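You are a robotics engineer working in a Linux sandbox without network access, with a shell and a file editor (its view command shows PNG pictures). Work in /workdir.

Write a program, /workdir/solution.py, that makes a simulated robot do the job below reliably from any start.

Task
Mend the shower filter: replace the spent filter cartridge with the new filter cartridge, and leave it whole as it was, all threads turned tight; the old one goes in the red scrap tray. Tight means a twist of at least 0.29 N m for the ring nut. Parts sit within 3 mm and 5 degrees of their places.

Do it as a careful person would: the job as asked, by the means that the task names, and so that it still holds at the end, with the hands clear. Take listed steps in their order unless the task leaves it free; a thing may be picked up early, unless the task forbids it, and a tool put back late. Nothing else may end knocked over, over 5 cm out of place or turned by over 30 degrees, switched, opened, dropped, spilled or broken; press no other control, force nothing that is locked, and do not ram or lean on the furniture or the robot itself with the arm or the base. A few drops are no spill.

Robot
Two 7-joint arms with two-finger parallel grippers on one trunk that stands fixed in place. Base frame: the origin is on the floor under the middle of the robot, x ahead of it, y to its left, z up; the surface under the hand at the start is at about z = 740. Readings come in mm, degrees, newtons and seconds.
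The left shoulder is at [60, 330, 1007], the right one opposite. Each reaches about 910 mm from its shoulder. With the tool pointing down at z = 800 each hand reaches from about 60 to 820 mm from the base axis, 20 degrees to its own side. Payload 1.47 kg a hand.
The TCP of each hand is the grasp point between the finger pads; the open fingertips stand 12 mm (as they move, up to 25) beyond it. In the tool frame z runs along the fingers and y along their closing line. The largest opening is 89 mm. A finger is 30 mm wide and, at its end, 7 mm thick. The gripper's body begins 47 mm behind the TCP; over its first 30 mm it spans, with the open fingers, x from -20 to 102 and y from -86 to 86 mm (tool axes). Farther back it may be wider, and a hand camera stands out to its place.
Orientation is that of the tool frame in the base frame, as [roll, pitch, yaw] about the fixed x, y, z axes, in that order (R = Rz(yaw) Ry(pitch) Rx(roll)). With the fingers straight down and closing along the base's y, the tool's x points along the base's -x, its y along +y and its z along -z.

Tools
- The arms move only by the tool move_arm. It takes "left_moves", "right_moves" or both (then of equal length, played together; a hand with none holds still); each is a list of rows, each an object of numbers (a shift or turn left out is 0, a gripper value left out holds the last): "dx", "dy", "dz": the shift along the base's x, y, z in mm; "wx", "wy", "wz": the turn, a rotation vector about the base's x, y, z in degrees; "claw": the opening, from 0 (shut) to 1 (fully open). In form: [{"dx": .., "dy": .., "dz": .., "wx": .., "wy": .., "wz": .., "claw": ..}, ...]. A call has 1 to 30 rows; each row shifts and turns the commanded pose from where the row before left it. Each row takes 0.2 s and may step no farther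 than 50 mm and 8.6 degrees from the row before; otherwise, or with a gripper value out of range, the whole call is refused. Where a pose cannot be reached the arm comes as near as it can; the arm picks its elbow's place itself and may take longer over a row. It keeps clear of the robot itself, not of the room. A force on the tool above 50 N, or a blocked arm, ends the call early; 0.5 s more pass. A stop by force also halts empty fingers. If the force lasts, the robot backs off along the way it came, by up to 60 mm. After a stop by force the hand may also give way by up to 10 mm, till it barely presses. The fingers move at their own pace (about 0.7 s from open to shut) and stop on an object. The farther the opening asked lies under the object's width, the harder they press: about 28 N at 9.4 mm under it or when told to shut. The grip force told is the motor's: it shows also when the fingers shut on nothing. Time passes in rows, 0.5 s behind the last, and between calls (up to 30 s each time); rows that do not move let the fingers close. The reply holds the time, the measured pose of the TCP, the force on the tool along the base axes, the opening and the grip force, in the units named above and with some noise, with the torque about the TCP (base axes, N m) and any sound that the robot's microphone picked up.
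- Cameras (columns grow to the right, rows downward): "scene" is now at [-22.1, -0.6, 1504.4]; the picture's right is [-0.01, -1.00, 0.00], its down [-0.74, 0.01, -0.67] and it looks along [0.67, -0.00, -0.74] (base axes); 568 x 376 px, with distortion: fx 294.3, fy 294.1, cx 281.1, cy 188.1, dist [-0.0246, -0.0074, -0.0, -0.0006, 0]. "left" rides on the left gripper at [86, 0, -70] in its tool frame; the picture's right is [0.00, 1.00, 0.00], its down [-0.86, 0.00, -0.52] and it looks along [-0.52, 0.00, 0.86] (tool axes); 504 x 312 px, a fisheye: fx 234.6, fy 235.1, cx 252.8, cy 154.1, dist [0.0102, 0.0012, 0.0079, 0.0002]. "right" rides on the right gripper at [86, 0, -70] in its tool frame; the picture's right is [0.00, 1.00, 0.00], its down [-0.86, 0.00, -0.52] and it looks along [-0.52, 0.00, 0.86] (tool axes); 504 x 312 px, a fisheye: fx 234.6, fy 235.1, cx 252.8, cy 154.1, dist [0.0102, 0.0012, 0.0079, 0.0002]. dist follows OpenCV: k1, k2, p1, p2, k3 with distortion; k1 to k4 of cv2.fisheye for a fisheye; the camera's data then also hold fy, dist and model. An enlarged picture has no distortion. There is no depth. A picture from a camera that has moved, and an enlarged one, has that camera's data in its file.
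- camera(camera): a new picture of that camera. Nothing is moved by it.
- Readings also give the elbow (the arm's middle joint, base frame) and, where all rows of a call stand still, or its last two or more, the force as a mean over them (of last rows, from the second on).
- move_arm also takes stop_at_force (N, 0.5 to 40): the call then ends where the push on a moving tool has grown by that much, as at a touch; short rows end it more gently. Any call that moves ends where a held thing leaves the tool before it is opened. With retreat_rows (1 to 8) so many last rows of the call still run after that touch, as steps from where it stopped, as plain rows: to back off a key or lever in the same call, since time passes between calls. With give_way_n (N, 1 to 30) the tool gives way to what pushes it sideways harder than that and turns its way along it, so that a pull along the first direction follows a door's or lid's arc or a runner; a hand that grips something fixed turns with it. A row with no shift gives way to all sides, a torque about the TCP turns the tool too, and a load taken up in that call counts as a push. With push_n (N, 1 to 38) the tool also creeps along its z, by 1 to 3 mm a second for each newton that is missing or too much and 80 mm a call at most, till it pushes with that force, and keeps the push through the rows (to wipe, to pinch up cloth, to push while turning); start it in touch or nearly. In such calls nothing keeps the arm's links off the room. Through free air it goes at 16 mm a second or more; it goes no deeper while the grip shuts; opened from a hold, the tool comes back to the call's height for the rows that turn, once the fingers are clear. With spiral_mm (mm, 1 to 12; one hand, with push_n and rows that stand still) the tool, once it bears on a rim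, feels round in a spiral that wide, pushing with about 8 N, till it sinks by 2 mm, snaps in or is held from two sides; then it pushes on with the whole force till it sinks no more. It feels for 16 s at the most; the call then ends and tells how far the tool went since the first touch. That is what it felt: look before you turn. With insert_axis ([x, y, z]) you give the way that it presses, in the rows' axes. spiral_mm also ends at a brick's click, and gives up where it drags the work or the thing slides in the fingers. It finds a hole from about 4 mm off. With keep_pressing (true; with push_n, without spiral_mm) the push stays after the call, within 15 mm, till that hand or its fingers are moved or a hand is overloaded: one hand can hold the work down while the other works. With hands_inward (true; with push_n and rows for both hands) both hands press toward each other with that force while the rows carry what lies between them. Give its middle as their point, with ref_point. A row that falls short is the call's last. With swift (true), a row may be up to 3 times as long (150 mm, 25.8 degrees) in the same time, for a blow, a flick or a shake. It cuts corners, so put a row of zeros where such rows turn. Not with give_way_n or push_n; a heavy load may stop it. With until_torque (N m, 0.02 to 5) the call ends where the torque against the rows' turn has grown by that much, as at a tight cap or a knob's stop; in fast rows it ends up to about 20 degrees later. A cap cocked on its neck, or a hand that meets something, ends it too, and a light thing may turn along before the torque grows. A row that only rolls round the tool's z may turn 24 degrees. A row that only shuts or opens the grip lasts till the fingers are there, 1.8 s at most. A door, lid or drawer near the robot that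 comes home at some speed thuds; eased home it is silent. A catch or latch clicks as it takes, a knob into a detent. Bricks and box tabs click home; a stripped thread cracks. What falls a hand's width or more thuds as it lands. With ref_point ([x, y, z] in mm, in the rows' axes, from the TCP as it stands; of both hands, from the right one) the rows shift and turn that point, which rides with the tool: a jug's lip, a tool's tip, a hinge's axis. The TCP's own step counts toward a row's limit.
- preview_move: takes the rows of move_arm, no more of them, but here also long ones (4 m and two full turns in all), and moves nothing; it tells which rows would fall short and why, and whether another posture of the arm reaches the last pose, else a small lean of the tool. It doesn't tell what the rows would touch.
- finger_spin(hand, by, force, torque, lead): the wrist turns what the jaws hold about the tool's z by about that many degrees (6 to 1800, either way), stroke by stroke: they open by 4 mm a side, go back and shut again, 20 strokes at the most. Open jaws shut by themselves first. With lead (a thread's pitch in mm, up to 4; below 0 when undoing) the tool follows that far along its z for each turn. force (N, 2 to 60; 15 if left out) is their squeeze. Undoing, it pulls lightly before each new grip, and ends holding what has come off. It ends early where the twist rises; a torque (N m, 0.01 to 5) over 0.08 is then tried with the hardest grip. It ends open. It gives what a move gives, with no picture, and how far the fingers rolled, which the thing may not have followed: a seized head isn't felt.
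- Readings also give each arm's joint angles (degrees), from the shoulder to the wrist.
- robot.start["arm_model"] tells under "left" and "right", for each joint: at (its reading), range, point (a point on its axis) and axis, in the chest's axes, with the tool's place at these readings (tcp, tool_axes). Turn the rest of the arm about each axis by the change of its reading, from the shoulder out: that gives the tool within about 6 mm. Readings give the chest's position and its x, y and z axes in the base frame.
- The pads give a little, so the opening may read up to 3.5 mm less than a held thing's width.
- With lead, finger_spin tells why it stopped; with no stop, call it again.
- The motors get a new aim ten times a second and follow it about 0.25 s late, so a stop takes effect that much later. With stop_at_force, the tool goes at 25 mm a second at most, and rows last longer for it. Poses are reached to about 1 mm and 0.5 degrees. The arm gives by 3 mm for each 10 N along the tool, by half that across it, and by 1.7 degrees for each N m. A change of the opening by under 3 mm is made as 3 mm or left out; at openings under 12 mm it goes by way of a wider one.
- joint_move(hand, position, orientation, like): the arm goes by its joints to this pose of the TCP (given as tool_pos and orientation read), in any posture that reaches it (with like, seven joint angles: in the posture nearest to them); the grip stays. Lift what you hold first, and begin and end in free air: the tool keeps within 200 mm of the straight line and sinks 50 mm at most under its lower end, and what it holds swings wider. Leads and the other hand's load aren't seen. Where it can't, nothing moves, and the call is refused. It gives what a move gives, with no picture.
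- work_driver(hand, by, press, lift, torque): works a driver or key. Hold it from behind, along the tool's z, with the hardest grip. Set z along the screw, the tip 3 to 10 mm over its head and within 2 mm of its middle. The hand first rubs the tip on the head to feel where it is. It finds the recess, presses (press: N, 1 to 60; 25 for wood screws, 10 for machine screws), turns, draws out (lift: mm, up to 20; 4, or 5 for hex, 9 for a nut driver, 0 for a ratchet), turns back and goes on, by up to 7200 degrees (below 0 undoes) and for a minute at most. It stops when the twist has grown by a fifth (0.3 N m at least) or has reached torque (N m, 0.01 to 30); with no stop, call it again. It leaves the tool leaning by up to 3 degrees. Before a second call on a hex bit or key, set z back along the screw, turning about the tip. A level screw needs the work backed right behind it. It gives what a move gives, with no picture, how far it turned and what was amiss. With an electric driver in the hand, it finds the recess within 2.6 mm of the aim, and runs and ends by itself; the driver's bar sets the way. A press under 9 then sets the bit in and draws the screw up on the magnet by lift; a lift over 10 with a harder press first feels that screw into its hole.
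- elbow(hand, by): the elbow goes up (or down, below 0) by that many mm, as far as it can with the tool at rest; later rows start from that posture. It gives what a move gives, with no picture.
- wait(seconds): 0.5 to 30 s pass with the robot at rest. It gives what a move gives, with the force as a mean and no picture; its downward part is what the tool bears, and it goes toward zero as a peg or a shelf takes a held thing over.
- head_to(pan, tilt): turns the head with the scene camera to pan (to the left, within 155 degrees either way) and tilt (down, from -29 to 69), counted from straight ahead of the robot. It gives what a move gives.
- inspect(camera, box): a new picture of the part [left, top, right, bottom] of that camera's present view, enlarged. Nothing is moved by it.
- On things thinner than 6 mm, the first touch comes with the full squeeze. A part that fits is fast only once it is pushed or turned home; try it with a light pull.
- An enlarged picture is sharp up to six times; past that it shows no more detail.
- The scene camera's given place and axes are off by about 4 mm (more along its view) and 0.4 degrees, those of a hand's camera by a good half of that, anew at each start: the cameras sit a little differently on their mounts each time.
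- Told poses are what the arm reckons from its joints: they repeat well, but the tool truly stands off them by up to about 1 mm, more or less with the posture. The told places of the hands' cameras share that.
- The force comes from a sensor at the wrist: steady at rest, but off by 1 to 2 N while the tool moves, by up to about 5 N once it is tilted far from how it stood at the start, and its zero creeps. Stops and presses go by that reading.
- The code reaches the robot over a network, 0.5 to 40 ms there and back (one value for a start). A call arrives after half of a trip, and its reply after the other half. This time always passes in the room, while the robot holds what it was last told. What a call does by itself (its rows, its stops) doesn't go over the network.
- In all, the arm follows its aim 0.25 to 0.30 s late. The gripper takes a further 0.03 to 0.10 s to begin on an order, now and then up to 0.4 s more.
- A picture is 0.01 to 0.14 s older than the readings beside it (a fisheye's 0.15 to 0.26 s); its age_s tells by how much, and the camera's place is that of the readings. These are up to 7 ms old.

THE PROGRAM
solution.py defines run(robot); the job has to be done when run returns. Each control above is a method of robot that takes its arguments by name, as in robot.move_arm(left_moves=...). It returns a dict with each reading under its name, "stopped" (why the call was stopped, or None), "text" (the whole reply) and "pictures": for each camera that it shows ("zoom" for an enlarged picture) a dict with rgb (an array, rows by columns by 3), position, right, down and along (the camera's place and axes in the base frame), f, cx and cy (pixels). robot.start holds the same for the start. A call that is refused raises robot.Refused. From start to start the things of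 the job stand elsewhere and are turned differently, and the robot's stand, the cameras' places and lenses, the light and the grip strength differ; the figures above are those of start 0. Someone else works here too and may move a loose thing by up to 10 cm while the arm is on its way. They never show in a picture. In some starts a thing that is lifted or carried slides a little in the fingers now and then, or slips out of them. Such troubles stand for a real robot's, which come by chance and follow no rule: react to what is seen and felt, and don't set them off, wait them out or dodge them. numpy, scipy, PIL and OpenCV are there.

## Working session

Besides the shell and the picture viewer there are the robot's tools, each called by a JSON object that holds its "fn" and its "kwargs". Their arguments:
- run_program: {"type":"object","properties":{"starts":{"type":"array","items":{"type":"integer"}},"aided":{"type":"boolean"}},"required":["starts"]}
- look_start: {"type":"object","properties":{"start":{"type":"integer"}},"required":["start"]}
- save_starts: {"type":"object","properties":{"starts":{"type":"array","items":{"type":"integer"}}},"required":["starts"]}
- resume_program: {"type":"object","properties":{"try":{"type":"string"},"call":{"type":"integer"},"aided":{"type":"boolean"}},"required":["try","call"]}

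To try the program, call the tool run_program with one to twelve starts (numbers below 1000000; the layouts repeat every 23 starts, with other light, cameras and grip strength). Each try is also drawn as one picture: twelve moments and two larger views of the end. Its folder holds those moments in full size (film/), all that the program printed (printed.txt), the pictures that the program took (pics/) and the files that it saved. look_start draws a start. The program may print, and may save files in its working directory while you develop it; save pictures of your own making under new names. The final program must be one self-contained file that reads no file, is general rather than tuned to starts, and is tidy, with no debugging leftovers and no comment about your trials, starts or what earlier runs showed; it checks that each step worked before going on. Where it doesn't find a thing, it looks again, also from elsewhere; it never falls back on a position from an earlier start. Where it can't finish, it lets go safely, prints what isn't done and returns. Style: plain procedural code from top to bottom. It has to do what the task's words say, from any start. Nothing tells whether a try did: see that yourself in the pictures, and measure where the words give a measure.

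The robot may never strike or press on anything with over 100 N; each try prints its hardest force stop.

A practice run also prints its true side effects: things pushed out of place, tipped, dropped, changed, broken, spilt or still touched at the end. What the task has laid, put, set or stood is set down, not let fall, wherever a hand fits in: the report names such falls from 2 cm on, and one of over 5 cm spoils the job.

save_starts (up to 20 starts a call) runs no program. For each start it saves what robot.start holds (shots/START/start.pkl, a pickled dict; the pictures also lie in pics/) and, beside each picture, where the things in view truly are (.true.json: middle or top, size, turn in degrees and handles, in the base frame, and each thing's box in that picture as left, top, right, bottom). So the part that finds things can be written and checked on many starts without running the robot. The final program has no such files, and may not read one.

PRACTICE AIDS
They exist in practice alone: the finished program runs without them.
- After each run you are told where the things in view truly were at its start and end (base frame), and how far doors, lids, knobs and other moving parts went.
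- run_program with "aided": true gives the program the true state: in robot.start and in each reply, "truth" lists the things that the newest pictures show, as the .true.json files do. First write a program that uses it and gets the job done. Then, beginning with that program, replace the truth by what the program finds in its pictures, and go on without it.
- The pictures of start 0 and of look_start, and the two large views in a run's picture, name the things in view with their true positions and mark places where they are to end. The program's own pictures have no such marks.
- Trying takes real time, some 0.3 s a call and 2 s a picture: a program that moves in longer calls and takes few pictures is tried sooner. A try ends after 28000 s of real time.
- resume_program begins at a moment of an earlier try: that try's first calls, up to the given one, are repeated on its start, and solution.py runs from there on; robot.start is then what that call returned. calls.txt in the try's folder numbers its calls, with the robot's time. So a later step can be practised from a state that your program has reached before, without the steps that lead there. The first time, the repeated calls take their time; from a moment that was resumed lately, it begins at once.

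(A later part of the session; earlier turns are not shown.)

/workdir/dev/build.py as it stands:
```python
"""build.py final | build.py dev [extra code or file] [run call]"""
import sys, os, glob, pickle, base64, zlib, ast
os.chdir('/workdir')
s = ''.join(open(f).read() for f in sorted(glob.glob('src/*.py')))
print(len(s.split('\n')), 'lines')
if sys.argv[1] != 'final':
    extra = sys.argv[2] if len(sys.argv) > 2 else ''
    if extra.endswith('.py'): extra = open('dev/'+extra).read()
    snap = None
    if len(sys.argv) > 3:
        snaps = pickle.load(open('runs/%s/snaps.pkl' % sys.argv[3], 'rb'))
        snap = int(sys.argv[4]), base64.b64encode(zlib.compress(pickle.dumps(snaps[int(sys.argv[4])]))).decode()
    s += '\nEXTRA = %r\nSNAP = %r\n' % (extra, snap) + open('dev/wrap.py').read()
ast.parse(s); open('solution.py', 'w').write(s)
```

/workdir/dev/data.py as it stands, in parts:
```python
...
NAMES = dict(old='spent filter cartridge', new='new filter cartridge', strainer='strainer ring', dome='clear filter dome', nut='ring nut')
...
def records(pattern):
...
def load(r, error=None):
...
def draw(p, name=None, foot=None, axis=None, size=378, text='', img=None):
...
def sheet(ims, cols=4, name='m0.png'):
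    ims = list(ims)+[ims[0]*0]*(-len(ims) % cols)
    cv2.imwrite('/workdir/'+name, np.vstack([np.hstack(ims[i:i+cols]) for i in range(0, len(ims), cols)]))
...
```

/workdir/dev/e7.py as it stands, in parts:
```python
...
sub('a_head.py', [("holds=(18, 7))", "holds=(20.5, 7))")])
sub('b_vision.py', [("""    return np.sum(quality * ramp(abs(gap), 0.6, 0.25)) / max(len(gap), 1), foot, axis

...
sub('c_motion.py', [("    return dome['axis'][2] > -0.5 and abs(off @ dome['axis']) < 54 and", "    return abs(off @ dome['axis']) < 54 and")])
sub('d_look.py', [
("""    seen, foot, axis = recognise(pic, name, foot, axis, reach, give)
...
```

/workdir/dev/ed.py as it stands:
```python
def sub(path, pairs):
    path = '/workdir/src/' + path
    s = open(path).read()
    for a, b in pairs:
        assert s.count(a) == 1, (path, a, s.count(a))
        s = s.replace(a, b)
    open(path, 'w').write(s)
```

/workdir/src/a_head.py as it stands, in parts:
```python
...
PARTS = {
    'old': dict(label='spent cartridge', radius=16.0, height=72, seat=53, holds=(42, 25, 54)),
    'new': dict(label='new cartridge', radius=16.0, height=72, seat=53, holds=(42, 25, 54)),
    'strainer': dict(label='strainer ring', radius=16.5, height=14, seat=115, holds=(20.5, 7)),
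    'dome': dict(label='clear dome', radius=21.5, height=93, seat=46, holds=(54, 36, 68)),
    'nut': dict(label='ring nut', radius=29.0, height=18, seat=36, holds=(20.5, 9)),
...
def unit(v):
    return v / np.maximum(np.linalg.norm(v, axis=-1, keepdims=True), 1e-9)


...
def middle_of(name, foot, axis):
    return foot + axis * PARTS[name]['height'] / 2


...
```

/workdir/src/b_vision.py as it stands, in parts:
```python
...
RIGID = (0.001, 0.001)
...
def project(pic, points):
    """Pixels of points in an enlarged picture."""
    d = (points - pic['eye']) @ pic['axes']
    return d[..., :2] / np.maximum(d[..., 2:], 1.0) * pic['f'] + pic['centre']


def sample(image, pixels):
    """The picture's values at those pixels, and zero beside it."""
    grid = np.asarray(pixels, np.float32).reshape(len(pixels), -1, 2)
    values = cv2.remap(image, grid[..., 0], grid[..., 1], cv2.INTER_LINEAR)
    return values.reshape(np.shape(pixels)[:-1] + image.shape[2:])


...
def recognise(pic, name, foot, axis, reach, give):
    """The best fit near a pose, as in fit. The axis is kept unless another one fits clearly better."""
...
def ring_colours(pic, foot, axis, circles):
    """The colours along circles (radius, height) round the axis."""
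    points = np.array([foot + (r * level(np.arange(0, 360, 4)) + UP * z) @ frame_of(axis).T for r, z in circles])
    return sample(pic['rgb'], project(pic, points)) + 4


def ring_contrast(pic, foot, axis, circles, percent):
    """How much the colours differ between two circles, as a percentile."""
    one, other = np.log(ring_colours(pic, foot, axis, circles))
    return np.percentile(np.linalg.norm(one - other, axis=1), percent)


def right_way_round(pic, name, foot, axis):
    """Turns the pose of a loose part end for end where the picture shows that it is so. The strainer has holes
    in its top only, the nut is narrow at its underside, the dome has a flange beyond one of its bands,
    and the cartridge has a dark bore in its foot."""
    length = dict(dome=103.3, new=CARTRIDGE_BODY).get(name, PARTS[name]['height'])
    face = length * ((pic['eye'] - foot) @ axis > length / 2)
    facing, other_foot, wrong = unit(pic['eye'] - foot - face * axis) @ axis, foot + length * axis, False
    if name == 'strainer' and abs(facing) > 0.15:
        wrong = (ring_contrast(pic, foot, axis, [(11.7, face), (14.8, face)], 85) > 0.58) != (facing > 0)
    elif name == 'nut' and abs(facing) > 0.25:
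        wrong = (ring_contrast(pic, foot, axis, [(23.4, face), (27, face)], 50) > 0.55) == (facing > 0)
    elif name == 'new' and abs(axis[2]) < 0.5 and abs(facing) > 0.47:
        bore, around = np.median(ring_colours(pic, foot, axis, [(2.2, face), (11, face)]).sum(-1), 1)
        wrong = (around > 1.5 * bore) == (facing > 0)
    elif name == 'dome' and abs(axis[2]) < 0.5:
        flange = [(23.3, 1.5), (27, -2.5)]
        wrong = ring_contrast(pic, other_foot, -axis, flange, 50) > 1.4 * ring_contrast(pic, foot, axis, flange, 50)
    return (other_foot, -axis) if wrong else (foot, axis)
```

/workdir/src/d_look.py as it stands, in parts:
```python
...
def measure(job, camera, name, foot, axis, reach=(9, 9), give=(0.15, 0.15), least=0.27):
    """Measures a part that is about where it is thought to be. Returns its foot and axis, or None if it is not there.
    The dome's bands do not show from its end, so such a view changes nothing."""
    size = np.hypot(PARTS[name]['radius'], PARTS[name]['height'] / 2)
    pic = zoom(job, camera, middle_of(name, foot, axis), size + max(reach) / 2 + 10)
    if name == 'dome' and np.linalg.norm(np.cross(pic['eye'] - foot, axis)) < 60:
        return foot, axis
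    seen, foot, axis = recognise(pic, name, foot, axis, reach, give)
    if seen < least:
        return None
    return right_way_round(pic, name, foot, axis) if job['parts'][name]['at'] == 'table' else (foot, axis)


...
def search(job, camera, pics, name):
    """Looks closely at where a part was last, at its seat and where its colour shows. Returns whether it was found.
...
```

```bash
cd /workdir && ls runs/052_start58; grep -n "== stock" runs/052_start58/log.txt | head -14
```

```text
calls.txt
film
film.png
log.txt
pics
printed.txt
recs.pkl
snaps.pkl
solution.py
10:== stock call 21 t=38 tight
17:== stock call 228 t=407 free
28:== stock call 252 t=449 free
42:== stock call 279 t=494 free
56:== stock call 307 t=535 free
69:== stock call 329 t=568 free
90:== stock call 385 t=649 free
99:== stock call 398 t=662 free
108:== stock call 411 t=675 free
117:== stock call 424 t=688 free
126:== stock call 437 t=701 free
135:== stock call 450 t=714 free
144:== stock call 463 t=729 free
153:== stock call 476 t=743 free
```

{"fn": "resume_program", "kwargs": {"try": "052_start58", "call": 329, "aided": true}}

```text
start 58: the program ran to its end; ended at 1437 s after 505 calls; force stops 0; side effects: none; picture: runs/053_start58/film.png
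truly, at the start (base frame, mm): new filter cartridge middle [749.0, -31.0, 776.0], turned -149.0 degrees; strainer ring middle [658.0, -100.0, 862.0], turned -90.0 degrees; clear filter dome middle [658.0, -100.0, 832.0], turned -90.0 degrees; ring nut middle [658.0, -100.0, 785.0], turned -90.0 degrees; spent filter cartridge middle [658.0, -100.0, 829.0], turned -90.0 degrees; scrap top [698.0, 160.0, 744.0], turned -90.0 degrees
truly, at the end (base frame, mm): new filter cartridge middle [657.0, -100.0, 829.0], turned -120.0 degrees; strainer ring middle [658.0, -100.0, 862.0], turned -65.0 degrees; clear filter dome middle [658.0, -99.0, 832.0], turned -70.0 degrees; ring nut middle [658.0, -100.0, 785.0], turned 31.0 degrees; spent filter cartridge middle [697.0, 161.0, 780.0], turned -79.0 degrees; scrap top [698.0, 160.0, 744.0], turned -90.0 degrees
Done: the cartridge is replaced and the ring nut is tight.
END t=1436 cpu=38 made slips=0
```

```bash
cd /workdir && head -70 runs/053_start58/log.txt | cut -c1-190; python3 dev/build.py dev "" 052_start58 385
```

```text
== stock call 329 t=568 free
   #3 s ident old at [698. 161. 782.] seen 0.89 [699.1 162.1 742. ] tilt 0 head -101 | true [697.0, 161.0, 780.0] tilt 0 err [ 2.1  1.1 -2. ]
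   #4 s ident new at [704. -64. 764.] seen 0.71 [747.9 -53.9 758.1] tilt 89 head -47 | true [774.0, -81.0, 756.0] tilt 90 err [-1.4  0.9  2.4]
   #5 s ident strainer at [ 572. -110.  749.] seen 0.91 [ 572. -110.  742.] tilt 0 head 157 | true [571.0, -110.0, 747.0] tilt 0 err [ 1. -0.  2.]
   #6 s ident dome at [530.  21. 789.] seen 0.79 [530.3  19.6 742. ] tilt 0 head -15 | true [530.0, 20.0, 786.0] tilt 0 err [ 0.3 -0.4  2.5]
   #7 s ident nut at [531.  21. 751.] seen 0.51 [530.5  19.1 742. ] tilt 0 head -155 | true [530.0, 19.0, 749.0] tilt 0 err [0.5 0.1 2. ]
   tray [697.5 162.  746. ] [698.0, 160.0, 744.0] {'old': 'tray', 'new': 'table', 'strainer': 'table', 'dome': 'table', 'nut': 'table'}
pick_up t=574 new right [770.5 -77.9 773.4 -46.8  38. ] twist 66 hold 42
   #8 r new seen 0.69 [749.9 -54.5 757.4] tilt 89.5 moved [ 2.  -0.7 -0.6] | true [774.0, -81.0, 756.0] tilt 90 err [0.6 0.2 1.8]
   #9 r new seen 0.99 [750.8 -55.7 760.2] tilt 113.0 moved [ 0.9 -1.2  2.2] | true [774.0, -81.0, 756.0] tilt 90 err [-0.6  1.  -9.9]
== stock call 345 t=593 free
   #12 s ident old at [698. 161. 782.] seen 0.90 [699.1 162.2 742. ] tilt 0 head -79 | true [697.0, 161.0, 780.0] tilt 0 err [ 2.1  1.2 -2. ]
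   #13 s ident new at [773. -80. 771.] seen 0.78 [747.9 -54.3 758.2] tilt 90 head -46 | true [774.0, -81.0, 756.0] tilt 90 err [-1.2  0.7  2.1]
   #14 s ident strainer at [ 572. -110.  749.] seen 0.89 [ 572. -110.  742.] tilt 0 head 159 | true [571.0, -110.0, 747.0] tilt 0 err [ 1. -0.  2.]
   #15 s ident dome at [530.  21. 789.] seen 0.78 [530.3  19.6 742. ] tilt 0 head -14 | true [530.0, 20.0, 786.0] tilt 0 err [ 0.3 -0.4  2.5]
   #16 s ident nut at [531.  21. 751.] seen 0.51 [530.5  19.  742. ] tilt 0 head -155 | true [530.0, 19.0, 749.0] tilt 0 err [0.5 0.  2. ]
   tray [697.5 162.  746. ] [698.0, 160.0, 744.0] {'old': 'tray', 'new': 'table', 'strainer': 'table', 'dome': 'table', 'nut': 'table'}
pick_up t=602 new right [770.7 -78.2 773.4 -46.3  38. ] twist 66 hold 42
   #17 r new seen 0.67 [749.1 -53.7 758.9] tilt 90.2 moved [1.2 0.6 0.7] | true [774.0, -81.0, 756.0] tilt 90 err [0.  1.2 2.8]
   #18 r new seen 0.89 [750.9 -56.  759.6] tilt 112.5 moved [ 1.7 -2.3  0.7] | true [774.0, -81.0, 756.0] tilt 90 err [ -0.1   1.  -10.1]
== stock call 362 t=622 free
   #21 s ident old at [698. 161. 782.] seen 0.89 [698.9 162.2 742. ] tilt 0 head -84 | true [697.0, 161.0, 780.0] tilt 0 err [ 1.9  1.2 -2. ]
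   #22 s ident new at [774. -80. 771.] seen 0.78 [747.9 -54.3 758.2] tilt 90 head -46 | true [774.0, -81.0, 756.0] tilt 90 err [-1.2  0.7  2.1]
   #23 s ident strainer at [ 572. -110.  749.] seen 0.90 [ 572. -110.  742.] tilt 0 head 158 | true [571.0, -110.0, 747.0] tilt 0 err [ 1. -0.  2.]
   #24 s ident dome at [530.  21. 789.] seen 0.78 [530.3  19.6 742. ] tilt 0 head -12 | true [530.0, 20.0, 786.0] tilt 0 err [ 0.3 -0.4  2.5]
   #25 s ident nut at [531.  21. 751.] seen 0.51 [530.5  19.1 742. ] tilt 0 head -159 | true [530.0, 19.0, 749.0] tilt 0 err [0.5 0.1 2. ]
   tray [697.5 160.5 746. ] [698.0, 160.0, 744.0] {'old': 'tray', 'new': 'table', 'strainer': 'table', 'dome': 'table', 'nut': 'table'}
pick_up t=630 new right [770.8 -78.2 773.4 -46.3  38. ] twist 66 hold 42
   #26 r new seen 0.68 [749.4 -53.9 758.8] tilt 90.2 moved [1.5 0.4 0.7] | true [774.0, -81.0, 756.0] tilt 90 err [0.3 1.  2.7]
   #27 r new seen 0.83 [750.6 -55.7 758.4] tilt 95.5 moved [ 1.2 -1.8 -0.5] | true [774.0, -81.0, 756.0] tilt 90 err [ 1.4 -0.6 -1.1]
   #28 r new seen 0.94 [750.6 -56.4 776.9] tilt 95.5 moved [ 0.1  0.2 -6.1] | true [774.0, -82.0, 774.0] tilt 90 err [ 1.3 -0.3 -0.5]
   #29 r new seen 0.91 [408.4 -72.3 775.1] tilt 90.1 moved [ 0.1  0.2 -0.2] | true [429.0, -100.0, 776.0] tilt 84 err [ 2.1 -0.3 -1. ]
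lower t=666 [426.8 -96.8 775.3 -51.1  43.7] twist 84 now [425.9 -97.2 793.1 -50.9  43.6] held [34.7  0.5 -9.2] False
let_go t=669 [427.7 -97.  771.1 -51.   43.6]
   #30 r new seen 0.59 [ 445.6 -118.5  757.6] tilt 89.9 moved [ 37.4 -46.2  -0.4] | true [429.0, -100.0, 756.0] tilt 90 err [-6.   9.5  1.7]
== stock call 393 t=673 free
   #33 s ident old at [698. 161. 782.] seen 0.88 [699.1 162.2 742. ] tilt 0 head -87 | true [697.0, 161.0, 780.0] tilt 0 err [ 2.1  1.2 -2. ]
   #34 s ident new at [423. -91. 758.] seen 0.85 [407.5 -73.8 758.5] tilt 90 head -51 | true [429.0, -100.0, 756.0] tilt 90 err [ 1.2 -1.8  2.2]
   #35 s ident strainer at [ 572. -110.  749.] seen 0.91 [ 572. -110.  742.] tilt 0 head 155 | true [571.0, -110.0, 747.0] tilt 0 err [ 1. -0.  2.]
   #36 s ident dome at [530.  21. 789.] seen 0.78 [530.3  19.6 742. ] tilt 0 head -15 | true [530.0, 20.0, 786.0] tilt 0 err [ 0.3 -0.4  2.5]
   #37 s ident nut at [531.  21. 751.] seen 0.49 [530.5  19.  742. ] tilt 0 head -128 | true [530.0, 19.0, 749.0] tilt 0 err [0.5 0.  2. ]
   tray [697.5 162.  746. ] [698.0, 160.0, 744.0] {'old': 'tray', 'new': 'table', 'strainer': 'table', 'dome': 'table', 'nut': 'table'}
pick_up t=677 new right [ 439.6 -113.4  773.4  -50.9  -38. ] twist 81 hold 42
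   #38 r new seen 0.85 [408.  -72.1 756.7] tilt 90.4 moved [ 0.5  1.7 -1.8] | true [429.0, -100.0, 756.0] tilt 90 err [ 1.6 -0.1  0.4]
   #39 r new seen 0.85 [408.3 -72.3 757.3] tilt 90.4 moved [ 0.4 -0.2 -1.2] | true [429.0, -100.0, 756.0] tilt 90 err [ 2.  -0.3  1. ]
   #40 r new seen 0.66 [409.9 -72.3 775.2] tilt 90.6 moved [ 0.3  0.2 -1.4] | true [430.0, -100.0, 774.0] tilt 90 err [ 2.5 -0.3  0.8]
   #41 r new seen 0.48 [430.8 -99.5 759.9] tilt 0.3 moved [ 0.   0.2 -0.4] | true [430.0, -100.0, 794.0] tilt 1 err [1.  0.6 1.9]
lower t=709 [414.  -97.4 793.1 -11.1  52.5] twist 44 now [414.2 -97.1 811.1 -11.1  52.8] held [30.7  0.6 43.9] False
let_go t=712 [414.9 -97.2 793.  -11.1  52.2]
   #42 r new seen 0.75 [429.5 -99.2 741.9] tilt 0.4 moved [-1.2  0.2 -0.2] | true [430.0, -101.0, 776.0] tilt 0 err [-0.4  1.6  1.9]
== stock call 422 t=716 free
   #45 s ident old at [698. 161. 782.] seen 0.89 [699.1 162.2 742. ] tilt 0 head -95 | true [697.0, 161.0, 780.0] tilt 0 err [ 2.1  1.2 -2. ]
   #46 s ident new at [430. -99. 778.] seen 0.74 [ 431.5 -102.5  742. ] tilt 0 head 107 | true [430.0, -101.0, 776.0] tilt 0 err [ 1.5 -1.5  2. ]
   #47 s ident strainer at [ 572. -110.  749.] seen 0.91 [ 571.9 -110.   742. ] tilt 0 head 157 | true [571.0, -110.0, 747.0] tilt 0 err [ 0.9 -0.   2. ]
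   #48 s ident dome at [530.  21. 789.] seen 0.78 [530.3  19.6 742. ] tilt 0 head -15 | true [530.0, 20.0, 786.0] tilt 0 err [ 0.3 -0.4  2.5]
   #49 s ident nut at [531.  21. 751.] seen 0.51 [530.5  19.1 742. ] tilt 0 head -135 | true [530.0, 19.0, 749.0] tilt 0 err [0.5 0.1 2. ]
   tray [697.5 162.  746. ] [698.0, 160.0, 744.0] {'old': 'tray', 'new': 'table', 'strainer': 'table', 'dome': 'table', 'nut': 'table'}
pick_up t=720 new right [421.5 -97.9 796.  -11.   35. ] twist 44 hold 42
   #50 r new seen 0.93 [430.9 -99.6 741.4] tilt 0.4 moved [ 1.5 -0.3 -0.7] | true [430.0, -101.0, 776.0] tilt 0 err [1.1 1.2 1.4]
   #51 r new seen 0.58 [ 431.6 -100.4  741.7] tilt 0.4 moved [ 0.7 -0.8 -0.4] | true [430.0, -101.0, 776.0] tilt 0 err [1.8 0.4 1.7]
   #52 r new seen 0.45 [431.3 -99.2 759.4] tilt 0.5 moved [-0.2  0.3 -0.5] | true [430.0, -100.0, 794.0] tilt 0 err [1.6 0.9 1.4]
   #53 r new seen 0.36 [659.2 -98.8 837.6] tilt 0.3 moved [0.3 0.3 0.3] | true [657.0, -99.0, 872.0] tilt 1 err [ 2.1 -0.   1.6]
lower t=747 [650.8 -96.7 848.8 -21.9  35.8] twist 43 now [649.8 -97.9 891.2 -22.   36. ] held [24.6  0.6 48.7] False
let_go t=752 [650.9 -97.2 849.3 -21.8  35.8]
   #54 r new seen 0.87 [658.9 -98.5 794.9] tilt 0.4 moved [-0.4  0.9 -0.6] | true [657.0, -100.0, 829.0] tilt 0 err [1.8 1.2 1.9]
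== stock call 450 t=755 free
   #57 s ident old at [698. 161. 782.] seen 0.89 [699.  162.2 742. ] tilt 0 head -79 | true [697.0, 161.0, 780.0] tilt 0 err [ 2.   1.1 -2. ]
   #58 s ident strainer at [ 572. -110.  749.] seen 0.91 [ 572.  -110.1  742. ] tilt 0 head 151 | true [571.0, -110.0, 747.0] tilt 0 err [ 1.  -0.1  2. ]
   #59 s ident dome at [530.  21. 789.] seen 0.78 [530.3  19.5 742. ] tilt 0 head -10 | true [530.0, 20.0, 786.0] tilt 0 err [ 0.3 -0.5  2.5]
   #60 s ident nut at [531.  21. 751.] seen 0.51 [530.5  19.1 742. ] tilt 0 head -130 | true [530.0, 19.0, 749.0] tilt 0 err [0.5 0.1 2. ]
1338 lines
```

{"fn": "resume_program", "kwargs": {"try": "052_start58", "call": 385, "aided": true}}

```text
start 58: the program ran to its end; ended at 1362 s after 378 calls; force stops 0; side effects: none; picture: runs/054_start58/film.png
truly, at the start (base frame, mm): new filter cartridge middle [749.0, -31.0, 776.0], turned -149.0 degrees; strainer ring middle [658.0, -100.0, 862.0], turned -90.0 degrees; clear filter dome middle [658.0, -100.0, 832.0], turned -90.0 degrees; ring nut middle [658.0, -100.0, 785.0], turned -90.0 degrees; spent filter cartridge middle [658.0, -100.0, 829.0], turned -90.0 degrees; scrap top [698.0, 160.0, 744.0], turned -90.0 degrees
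truly, at the end (base frame, mm): new filter cartridge middle [658.0, -99.0, 829.0], turned -95.0 degrees; strainer ring middle [658.0, -99.0, 862.0], turned -65.0 degrees; clear filter dome middle [658.0, -100.0, 832.0], turned -70.0 degrees; ring nut middle [658.0, -100.0, 785.0], turned 31.0 degrees; spent filter cartridge middle [697.0, 161.0, 780.0], turned -79.0 degrees; scrap top [698.0, 160.0, 744.0], turned -90.0 degrees
Done: the cartridge is replaced and the ring nut is tight.
END t=1362 cpu=29 made slips=0
```

```bash
cd /workdir && cat dev/data.py; ls runs/053_start58/pics | head -70 | tr '\n' ' '; head -50 runs/054_start58/log.txt | cut -c1-170 | grep -v "ident \(old\|strainer\|dome\|nut\)"
```

```text
import sys, json, glob, pickle, time, os, numpy as np, cv2
np.set_printoptions(precision=2, suppress=True, linewidth=200)
src = ''.join(open('/workdir/src/'+f).read() for f in sorted(os.listdir('/workdir/src')) if f.endswith('.py'))
exec(compile(src, 'sol', 'exec'))
NAMES = dict(old='spent filter cartridge', new='new filter cartridge', strainer='strainer ring', dome='clear filter dome', nut='ring nut')
GAIN = {}
def records(pattern):
    out = []
    for d in sorted(glob.glob('/workdir/runs/'+pattern)):
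        if not os.path.exists(d+'/recs.pkl'): continue
        rs = pickle.load(open(d+'/recs.pkl','rb')); zs = sorted(glob.glob(d+'/pics/*zoom.json'), key=lambda f: int(os.path.basename(f).split('_')[0]))
        zs = zs[len(zs)-len(rs):] if len(zs) >= len(rs) else zs
        for r, z in zip(rs, zs):
            r['path'] = z[:-5]; r['run'] = os.path.basename(d); out.append(r)
    return out
def load(r, error=None):
    p = json.load(open(r['path']+'.json')); im = cv2.imread(r['path']+'.png')[:, :, ::-1]
    e = r['error'] if error is None else error
    eye = np.array(p['position']) + (e if r['frame'] is None else r['frame'][1]@e)
    key = r['run'], r['camera']
    if key not in GAIN:
        f0 = os.path.dirname(r['path'])+'/000_%s.png' % r['camera']
        GAIN[key] = r.get('gain') if r.get('gain') is not None else white_balance(cv2.imread(f0)[:, :, ::-1])
    d = np.linalg.norm((r['point'] if 'point' in r else middle_of(r['name'], r['foot'], r['axis']) if 'name' in r else np.array([640,0,740]))-eye)
    return dict(raw=im, scale=p['f']/d, rgb=cv2.GaussianBlur(im.astype(np.float32), (0,0), 0.8)*GAIN[key], f=p['f'], centre=np.array([p['cx'], p['cy']]), eye=eye,
                axes=np.column_stack([p['right'], p['down'], p['along']]), flip=r['camera'] != 'scene')
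def draw(p, name=None, foot=None, axis=None, size=378, text='', img=None):
    im = p['raw'][:, :, ::-1] if img is None else np.dstack([np.clip(img*255,0,255)]*3)
    k = size/im.shape[1]
    im = cv2.resize((255*(im/255)**.7).astype(np.uint8), (size, int(round(im.shape[0]*k))), interpolation=cv2.INTER_AREA if k < 1 else cv2.INTER_LINEAR)
    if name and foot is not None:
        for a in project(p, outline(name, foot, axis, p['eye'])[0]):
            if abs(a).max() < 5000: cv2.circle(im, (int((a[0]+.5)*k), int((a[1]+.5)*k)), 0 if size < 500 else 1, (0,255,255), -1)
    im = np.ascontiguousarray(im[::-1, ::-1] if p['flip'] else im)
    im = cv2.copyMakeBorder(im, 0, max(0, size-im.shape[0]), 0, 0, cv2.BORDER_CONSTANT)[:size]
    cv2.putText(im, text, (3,14), 0, .45, (0,0,0), 3); cv2.putText(im, text, (3,14), 0, .45, (255,255,255), 1)
    return im
def sheet(ims, cols=4, name='m0.png'):
    ims = list(ims)+[ims[0]*0]*(-len(ims) % cols)
    cv2.imwrite('/workdir/'+name, np.vstack([np.hstack(ims[i:i+cols]) for i in range(0, len(ims), cols)]))
def true_pose(r, name):
    t = r['truth'].get(NAMES[name])
    if not t: return None
    if t['tilt'] <= 1: a = UP
    else: return None
    return np.array(t['centre'])-a*PARTS[name]['height']/2, a
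381_zoom.json 381_zoom.png 382_zoom.json 382_zoom.png 383_zoom.json 383_zoom.png 384_zoom.json 384_zoom.png 385_zoom.json 385_zoom.png 386_zoom.json 386_zoom.png 387_zoom.json 387_zoom.png 392_zoom.json 392_zoom.png 394_zoom.json 394_zoom.png 399_zoom.json 399_zoom.png 400_zoom.json 400_zoom.png 401_zoom.json 401_zoom.png 402_zoom.json 402_zoom.png 403_zoom.json 403_zoom.png 404_zoom.json 404_zoom.png 405_zoom.json 405_zoom.png 410_zoom.json 410_zoom.png 412_zoom.json 412_zoom.png 416_zoom.json 416_zoom.png 417_zoom.json 417_zoom.png 418_zoom.json 418_zoom.png 419_zoom.json 419_zoom.png 420_zoom.json 420_zoom.png 421_zoom.json 421_zoom.png 422_zoom.json 422_zoom.png 428_zoom.json 428_zoom.png 430_zoom.json 430_zoom.png 435_zoom.json 435_zoom.png 438_zoom.json 438_zoom.png 445_zoom.json 445_zoom.png 448_zoom.json 448_zoom.png 449_zoom.json 449_zoom.png 450_zoom.json 450_zoom.png 451_zoom.json 451_zoom.png 452_zoom.json 452_zoom.png == stock call 385 t=650 free
   #4 s ident new at [430. -99. 786.] seen 0.72 [ 436.6 -102.4  742. ] tilt 0 head 61 | true [429.0, -100.0, 776.0] tilt 180 err [ 7.6 -2.4  2. ]
   tray [697.5 162.  746. ] [698.0, 160.0, 744.0] {'old': 'tray', 'new': 'table', 'strainer': 'table', 'dome': 'table', 'nut': 'table'}
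pick_up t=653 new right [418.2 -97.  780.9 -11.1  40. ] twist 44 hold 42
   #8 r new seen 0.82 [429.7 -98.3 813.8] tilt 179.7 moved [-0.8  1.3  2.1] | true [429.0, -100.0, 776.0] tilt 180 err [0.6 1.9 1.8]
   #9 r new seen 0.58 [430.3 -99.2 813.8] tilt 179.7 moved [ 0.7 -0.9 -0.3] | true [429.0, -100.0, 776.0] tilt 180 err [1.3 1.  1.8]
   #10 r new seen 0.50 [430.8 -99.8 832.3] tilt 179.7 moved [ 0.8 -0.1 -0.5] | true [429.0, -100.0, 795.0] tilt 180 err [2.  0.3 1.3]
   #11 r new seen 0.66 [ 452.6 -128.7  775.3] tilt 89.9 moved [ 0.3 -0.2  0.1] | true [428.0, -100.0, 776.0] tilt 90 err [ 1.9 -0.8 -0.6]
lower t=682 [ 433.1 -104.1  771.6  -51.1  -49.9] twist 82 now [ 433.6 -103.9  788.9  -51.4  -49.9] held [-30.3   0.2 -14.8] False
let_go t=685 [ 433.  -104.1  769.4  -51.3  -50.2]
   #12 r new seen 0.90 [ 452.1 -127.3  755. ] tilt 89.7 moved [-0.2  0.8 -2.9] | true [428.0, -99.0, 756.0] tilt 90 err [ 1.6 -0.2 -0.8]
== stock call 413 t=688 free
   #16 s ident new at [430. -99. 758.] seen 0.89 [ 452.  -128.3  758. ] tilt 89 head 129 | true [428.0, -99.0, 756.0] tilt 90 err [ 1.3 -1.4  2.4]
   tray [697.5 162.  746. ] [698.0, 160.0, 744.0] {'old': 'tray', 'new': 'table', 'strainer': 'table', 'dome': 'table', 'nut': 'table'}
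pick_up t=692 new right [420.3 -87.5 773.4 308.7  38. ] twist 85 hold 42
   #20 r new seen 0.87 [ 451.3 -125.9  757.4] tilt 89.7 moved [-0.8  1.4 -0.5] | true [428.0, -99.0, 756.0] tilt 90 err [0.8 1.2 1.6]
   #21 r new seen 1.00 [ 451.4 -127.3  754.7] tilt 86.9 moved [ 0.1 -1.4 -3.3] | true [428.0, -99.0, 756.0] tilt 90 err [1.3 0.  0.6]
   #22 r new seen 0.96 [ 451.3 -126.4  773. ] tilt 86.9 moved [-0.   0.5 -3.4] | true [428.0, -99.0, 774.0] tilt 90 err [1.1 0.9 0.9]
   #23 r new seen 0.76 [ 430.7 -100.2  760.3] tilt 0.2 moved [ 0.1 -0.  -0.2] | true [430.0, -101.0, 796.0] tilt 3 err [0.8 0.8 0.3]
lower t=725 [ 444.7 -106.1  793.7  -21.1  -48.5] twist 51 now [ 444.6 -105.5  811.5  -20.9  -48.2] held [-28.2   0.4  46.2] False
let_go t=728 [ 444.7 -105.9  792.8  -20.9  -48.2]
   #24 r new seen 0.96 [ 431.3 -100.1  741.3] tilt 0.4 moved [ 1.  -0.3 -0.7] | true [429.0, -100.0, 776.0] tilt 0 err [ 2.1 -0.2  1.3]
== stock call 442 t=731 free
   #28 s ident new at [ 431. -100.  778.] seen 0.75 [ 431.3 -101.6  742. ] tilt 0 head 47 | true [429.0, -100.0, 776.0] tilt 0 err [ 2.3 -1.6  2. ]
   tray [697.5 162.  746. ] [698.0, 160.0, 744.0] {'old': 'tray', 'new': 'table', 'strainer': 'table', 'dome': 'table', 'nut': 'table'}
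pick_up t=736 new right [422.8 -98.5 796.  -11.2  35. ] twist 44 hold 42
   #32 r new seen 0.94 [430.2 -98.8 742.3] tilt 0.4 moved [-1.1  1.3  0.2] | true [429.0, -100.0, 776.0] tilt 0 err [1.  1.1 2.3]
   #33 r new seen 0.53 [431.1 -99.6 742.1] tilt 0.4 moved [ 1.  -0.7 -0.2] | true [429.0, -100.0, 776.0] tilt 0 err [1.9 0.4 2.1]
   #34 r new seen 0.44 [430.3 -99.4 760.4] tilt 0.4 moved [-0.   0.3  0.1] | true [429.0, -100.0, 794.0] tilt 0 err [1.1 0.5 2.3]
   #35 r new seen 0.38 [ 659.1 -100.   837. ] tilt 0.3 moved [-0.1  0.1 -0.1] | true [658.0, -100.0, 871.0] tilt 0 err [1.1 0.2 2. ]
lower t=764 [650.8 -96.4 848.7 -21.9  34.9] twist 44 now [650.8 -96.8 890.6 -21.9  35. ] held [23.6  0.3 49.1] False
let_go t=769 [650.6 -96.8 848.8 -21.9  34.7]
   #36 r new seen 0.86 [658.6 -98.7 794.9] tilt 0.2 moved [-0.   0.9 -0.1] | true [658.0, -100.0, 829.0] tilt 0 err [0.7 1.2 1.9]
== stock call 470 t=772 free
```

```bash
cd /workdir/dev && cat > e60.py <<'EOF'
from data import *
ims = []
for r in records('053_start58'):
    if r['n'] in (8, 9, 18, 27, 29, 30, 38, 39):
        p = load(r); seen, foot, axis = recognise(p, 'new', r['foot'], r['axis'], (9, 9), (.15, .15))
        length = 62; face = length * ((p['eye'] - foot) @ axis > length / 2)
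        facing = unit(p['eye'] - foot - face*axis) @ axis
        bore, around = np.median(ring_colours(p, foot, axis, [(2.2, face), (11, face)]).sum(-1), 1)
        ims.append(draw(p, 'new', foot, axis, text='#%d %.2f facing %.2f bore %.0f around %.0f' % (r['n'], seen, facing, bore, around)))
sheet(ims)
EOF
python3 e60.py
```

```text
(no output)
```

View /workdir/m0.png

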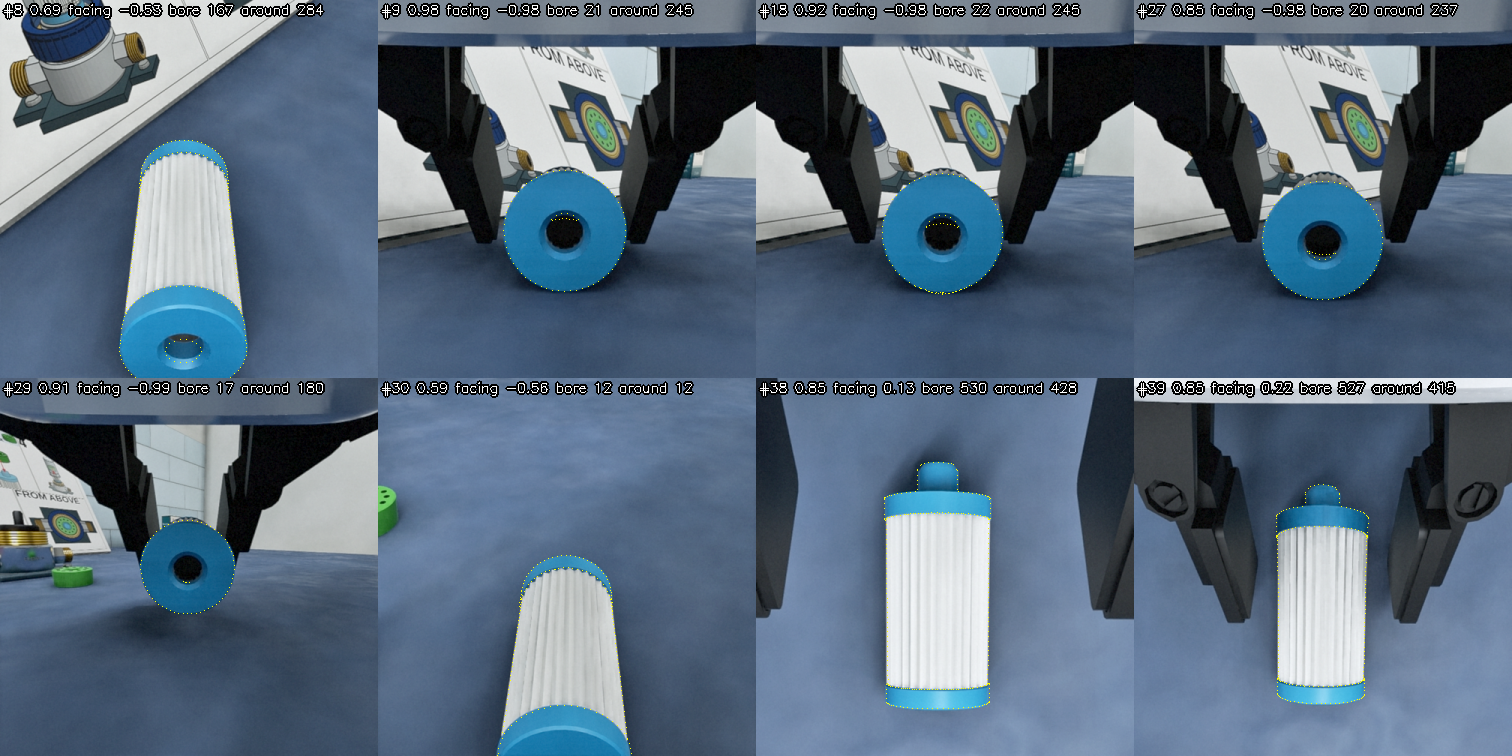

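```bash
cd /workdir/dev && cat > p8.py <<'EOF'
from ed import sub
sub('b_vision.py', [
("""    facing, other_foot, wrong = unit(pic['eye'] - foot - face * axis) @ axis, foot + length * axis, False
    if name == 'strainer'""",
"""    facing, other_foot, wrong = unit(pic['eye'] - foot - face * axis) @ axis, foot + length * axis, False
    if np.mean(ring_colours(pic, foot, axis, [(PARTS[name]['radius'], face)]).any(-1)) < 0.85:
        return foot, axis
    if name == 'strainer'"""),
("""    return sample(pic['rgb'], project(pic, points)) + 4
""", """    return sample(pic['rgb'], project(pic, points))
"""),
("np.log(ring_colours(pic, foot, axis, circles))", "np.log(ring_colours(pic, foot, axis, circles) + 4)"),
("np.median(ring_colours(pic, foot, axis, [(2.2, face), (11, face)]).sum(-1), 1)", "np.median(ring_colours(pic, foot, axis, [(2.2, face), (11, face)]).sum(-1), 1) + 12"),
])
sub('d_look.py', [
("""    The dome's bands do not show from its end, so such a view changes nothing.\"\"\"""",
"""    From its end, a cartridge does not show how it leans, and the dome does not show at all.\"\"\""""),
("""    if name == 'dome' and np.linalg.norm(np.cross(pic['eye'] - foot, axis)) < 60:
        return foot, axis
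""", """    off_axis = np.linalg.norm(np.cross(pic['eye'] - foot, axis))
    if name == 'dome' and off_axis < 60:
        return foot, axis
    if name in ('old', 'new') and off_axis < 30:
        give = RIGID
"""),
])
EOF
PYTHONPATH=. python3 p8.py
cat > e61.py <<'EOF'
from data import *
import sys
rows = []
for r in records('0[345]*'):
    name = r.get('name') or r.get('ident')
    t = r['truth'].get(NAMES['new'])
    if name != 'new' or not t or not 80 < t['tilt'] < 100 or r.get('out') is None or r['held']: continue
    foot, axis = r['out']
    if abs(axis[2]) > .5 or np.linalg.norm(middle_of('new', foot, axis) - t['centre']) > 16: continue
    if r.get('seen', 1) < .34: continue
    p = load(r)
    off = (middle_of('new', foot, axis) - t['centre']) @ axis
    if off > 5: foot, axis = foot + 62*axis, -axis
    face = 62 * ((p['eye'] - foot) @ axis > 31); facing = unit(p['eye'] - foot - face*axis) @ axis
    if abs(facing) < .4: continue
    bore, around = np.median(ring_colours(p, foot, axis, [(2.2, face), (11, face)]).sum(-1), 1) + 12
    inview = np.mean(ring_colours(p, foot, axis, [(16, face)]).any(-1))
    rows.append((facing, around/bore, inview, r['camera'][0], r['run'], r['n'], off, np.linalg.norm(np.cross(p['eye']-foot, axis))))
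for x in sorted(rows): print('%.2f ratio %.2f view %.2f %s %s #%d off %.0f offaxis %.0f' % x)
EOF
python3 e61.py | awk '{print}' | head -90
```

```text
-1.00 ratio 9.54 view 1.00 r 052_start58 #64 off 9 offaxis 8
-0.99 ratio 10.76 view 1.00 r 053_start58 #18 off 3 offaxis 14
-0.98 ratio 11.57 view 1.00 r 053_start58 #27 off 1 offaxis 15
-0.98 ratio 11.55 view 1.00 r 053_start58 #9 off 3 offaxis 15
-0.67 ratio 1.66 view 1.00 r 052_start58 #63 off 9 offaxis 115
-0.58 ratio 1.76 view 1.00 s 050_start51 #77 off 1 offaxis 750
-0.56 ratio 1.00 view 0.33 r 053_start58 #30 off 11 offaxis 116
-0.55 ratio 2.33 view 1.00 s 050_start51 #67 off 1 offaxis 771
-0.54 ratio 1.64 view 0.67 r 053_start58 #26 off -1 offaxis 126
-0.54 ratio 1.73 view 1.00 s 050_start47 #76 off -1 offaxis 852
-0.54 ratio 1.97 view 1.00 s 053_start58 #13 off -1 offaxis 908
-0.53 ratio 1.97 view 1.00 s 053_start58 #22 off -1 offaxis 908
-0.53 ratio 1.66 view 0.61 r 053_start58 #17 off -1 offaxis 125
-0.53 ratio 1.70 view 0.73 r 053_start58 #8 off 0 offaxis 128
-0.52 ratio 1.76 view 1.00 s 053_start58 #4 off -2 offaxis 917
-0.52 ratio 1.71 view 1.00 s 052_start58 #59 off 12 offaxis 918
0.40 ratio 0.54 view 1.00 s 050_start47 #88 off -4 offaxis 813
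0.51 ratio 0.73 view 0.84 r 050_start47 #68 off 1 offaxis 131
0.62 ratio 0.74 view 1.00 r 054_start58 #20 off 0 offaxis 127
0.63 ratio 0.45 view 1.00 l 050_start47 #92 off -1 offaxis 127
0.65 ratio 0.99 view 1.00 l 050_start47 #81 off -2 offaxis 90
0.90 ratio 0.91 view 1.00 r 050_start47 #69 off 0 offaxis 38
0.99 ratio 0.70 view 1.00 r 054_start58 #21 off -1 offaxis 16
0.99 ratio 0.81 view 1.00 l 050_start47 #93 off -1 offaxis 16
```

```bash
cd /workdir && python3 - <<'EOF'
import glob,re
for d in sorted(glob.glob('runs/0[345]*/log.txt')):
    L = open(d).read().split('== stock')
    n = [s for s in L if 'pick_up' in s and 'lower' not in s and 'Setback' not in s]
    if n: print(d, len(n), [re.search(r'pick_up t=\d+ (\w+)', s).group(1) for s in n][:6])
EOF
ls runs | wc -l; sed -n '/pick_up.*dome/,$p' runs/052_start60/log.txt | grep -n "#9[0-9]\|#10[0-9]\|lower\|Setback" | cut -c1-200 | head -40
```

```text
runs/032_start17/log.txt 1 ['dome']
runs/033_start11/log.txt 1 ['strainer']
runs/033_start17/log.txt 2 ['dome', 'dome']
runs/036_start13/log.txt 1 ['dome']
runs/039_start28/log.txt 2 ['dome', 'dome']
runs/050_start55/log.txt 1 ['new']
runs/052_start58/log.txt 64 ['new', 'new', 'new', 'new', 'new', 'new']
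runs/053_start58/log.txt 2 ['new', 'new']
147
6:lower t=533 [562.1 -19.4 803.6 -11.7  34.9] twist 43 now [561.7 -19.2 834.1 -12.   34.8] held [31.3  1.  58.6] True
22:Setback: the strainer ring slipped out of the fingers.
34:Setback: the spent cartridge slipped out of the fingers.
55:lower t=667 [748.2 113.7 775.9 229.3 -13.5] twist 247 now [ 748.4  113.5  805.3 -130.8  -13.7] held [-43.   -0.3   8.5] False
70:lower t=712 [ 700.6 -144.   845.1  -47.5   34.8] twist 64 now [ 700.2 -144.4  886.9  -47.2   35.1] held [23.7  0.8 49.8] False
84:lower t=755 [ 701.  -147.9  886.4  -27.5   24.9] twist 43 now [ 700.5 -148.   927.   -27.5   24.7] held [ 8.3  1.  33.4] False
90:   #90 s ident nut at [570. -19. 748.] seen 0.51 [567.3 -21.3 737.6] tilt 0 head -138 | true [570.0, -20.0, 749.0] tilt 0 err [-2.7 -1.3 -2.4]
93:   #91 r dome seen 0.89 [568.7 -19.3 738.9] tilt 0.0 moved [-1.1 -0.3 -1.1] | true [570.0, -19.0, 786.0] tilt 0 err [-1.3 -0.4 -0.6]
94:   #92 r dome seen 0.67 [569.4 -19.9 738.3] tilt 0.0 moved [ 0.7 -0.6 -0.6] | true [570.0, -19.0, 786.0] tilt 0 err [-0.6 -0.9 -1.2]
95:   #93 r dome seen 0.41 [563.  -14.9 748. ] tilt 0.4 moved [ -6.3   5.  -20.1] | true [571.0, -18.0, 790.0] tilt 1 err [-7.9  2.8  4.5]
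96:   #94 r dome seen 0.26 None | true [713.0, -156.0, 952.0] tilt 1
97:lower t=797 [ 706.2 -150.3  869.1  -47.5   35.3] twist 63 now [ 705.5 -149.8  994.7  -47.9   35.2] held [49.   0.9 70. ] True
98:   #95 r dome seen 0.30 [ 706.3 -149.9  909.5] tilt 0.4 moved [-0.8  0.7  1. ] | true [712.0, -156.0, 951.0] tilt 1 err [-5.6  6.4  5. ]
99:lower t=814 [ 707.  -151.   868.1  -47.5   35.3] twist 63 now [ 707.1 -151.1  994.7  -47.4   35.4] held [49.2  0.8 68.6] True
100:   #96 r dome seen 0.32 [ 707.  -149.7  909.2] tilt 0.5 moved [0.  0.4 0.2] | true [713.0, -156.0, 951.0] tilt 2 err [-6.4  6.1  4.7]
101:lower t=830 [ 707.  -151.4  867.9  -47.5   35.3] twist 63 now [ 707.4 -151.4  993.3  -47.4   35.4] held [49.4  1.1 68.3] True
102:   #97 r dome seen 0.32 [ 707.2 -150.1  907.7] tilt 0.0 moved [-0.4  0.3 -0.3] | true [713.0, -156.0, 950.0] tilt 2 err [-5.8  5.9  4.2]
103:lower t=846 [ 708.9 -151.7  868.2  -47.5   35.3] twist 63 now [ 708.9 -152.   992.2  -47.4   35.2] held [49.9  1.  68.2] True
104:   #98 r dome seen 0.34 [ 708.7 -150.2  908.5] tilt 0.0 moved [-0.   0.  -0.3] | true [714.0, -156.0, 951.0] tilt 3 err [-5.3  5.8  4. ]
105:lower t=862 [ 705.9 -151.7  868.5  -47.5   35.3] twist 63 now [ 706.  -151.9  992.9  -47.4   35.3] held [50.1  1.  68.5] True
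106:   #99 r dome seen 0.37 [ 704.9 -148.6  908.9] tilt 0.3 moved [-1.4  0.9 -0.3] | true [710.0, -154.0, 952.0] tilt 6 err [-5.3  5.2  3.4]
107:lower t=878 [ 708.8 -151.1  868.8  -47.5   35.3] twist 63 now [ 709.3 -150.5  993.6  -47.5   35.7] held [51.6  0.6 67.8] True
108:   #100 r dome seen 0.35 [ 704.8 -147.2  912.1] tilt 0.4 moved [-2.4  2.3  2.5] | true [712.0, -155.0, 952.0] tilt 7 err [-7.4  8.   6.6]
109:lower t=906 [ 711.2 -156.4  866.3  -47.5   35.3] twist 62 now [ 711.4 -156.8  994.7  -47.4   35.3] held [52.9  0.3 63.8] True
110:Setback: the clear dome did not go down.
112:   #101 r dome seen 0.45 [ 704.6 -148.2  905.1] tilt 8.9 moved [-2.   4.  -4.3] | true [713.0, -157.0, 949.0] tilt 12 err [-3.5  3.5  2. ]
113:   #102 r dome seen 0.52 [ 529.4 -100.3  767.9] tilt 0.2 moved [-0.3  0.   0.4] | true [535.0, -103.0, 811.0] tilt 4 err [-5.6  2.5  3.4]
114:lower t=939 [526.8 -99.4 824.8 -36.9  44.3] twist 63 now [526.3 -99.8 855.6 -36.8  44.1] held [58.8  1.4 64.4] True
116:   #103 r dome seen 0.93 [ 533.1 -101.1  740. ] tilt 0.4 moved [ 2.5 -1.  -4.2] | true [534.0, -101.0, 786.0] tilt 0 err [-1.1  0.1  0.5]
118:   #106 s ident old at [736. 100. 754.] seen 0.77 [759.5 128.  753.6] tilt 89 head -130 | true [736.0, 101.0, 760.0] tilt 90 err [ 0.4 -0.7 -6.1]
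119:   #107 s ident strainer at [ 707. -149.  760.] seen 0.09 [ 748.9 -152.2  737.6] tilt 0 head -178 | true [708.0, -150.0, 862.0] tilt 0 err [  40.9   -2.2 -117.4]
120:   #108 s ident strainer at [ 707. -150.  860.] seen 0.82 [ 707.1 -150.4  852.6] tilt 0 head 76 | true [708.0, -150.0, 862.0] tilt 0 err [-0.9 -0.4 -2.4]
121:   #109 r strainer seen 0.94 [ 707.  -150.   853.2] tilt 0.3 moved [ 0.2 -0.8  0.3] | true [708.0, -150.0, 862.0] tilt 0 err [-0.9  0.  -1.8]
130:lower t=993 [ 702.2 -143.4  848.5  -57.5   35. ] twist 74 now [ 702.9 -143.8  973.9  -57.8   35.2] held [30.4  0.7 58. ] True
133:lower t=1022 [ 701.3 -142.3  847.6  -57.5   41.8] twist 74 now [ 701.3 -142.4  973.   -57.5   42. ] held [35.4  0.9 54.3] True
135:lower t=1040 [ 703.  -142.3  847.5  -57.5   41.8] twist 74 now [ 703.5 -142.5  973.1  -57.2   41.7] held [35.4  0.7 54.1] True
137:lower t=1057 [ 699.7 -142.2  847.7  -57.5   41.8] twist 74 now [ 699.7 -141.8  972.5  -57.6   41.6] held [35.3  0.9 54.4] True
```

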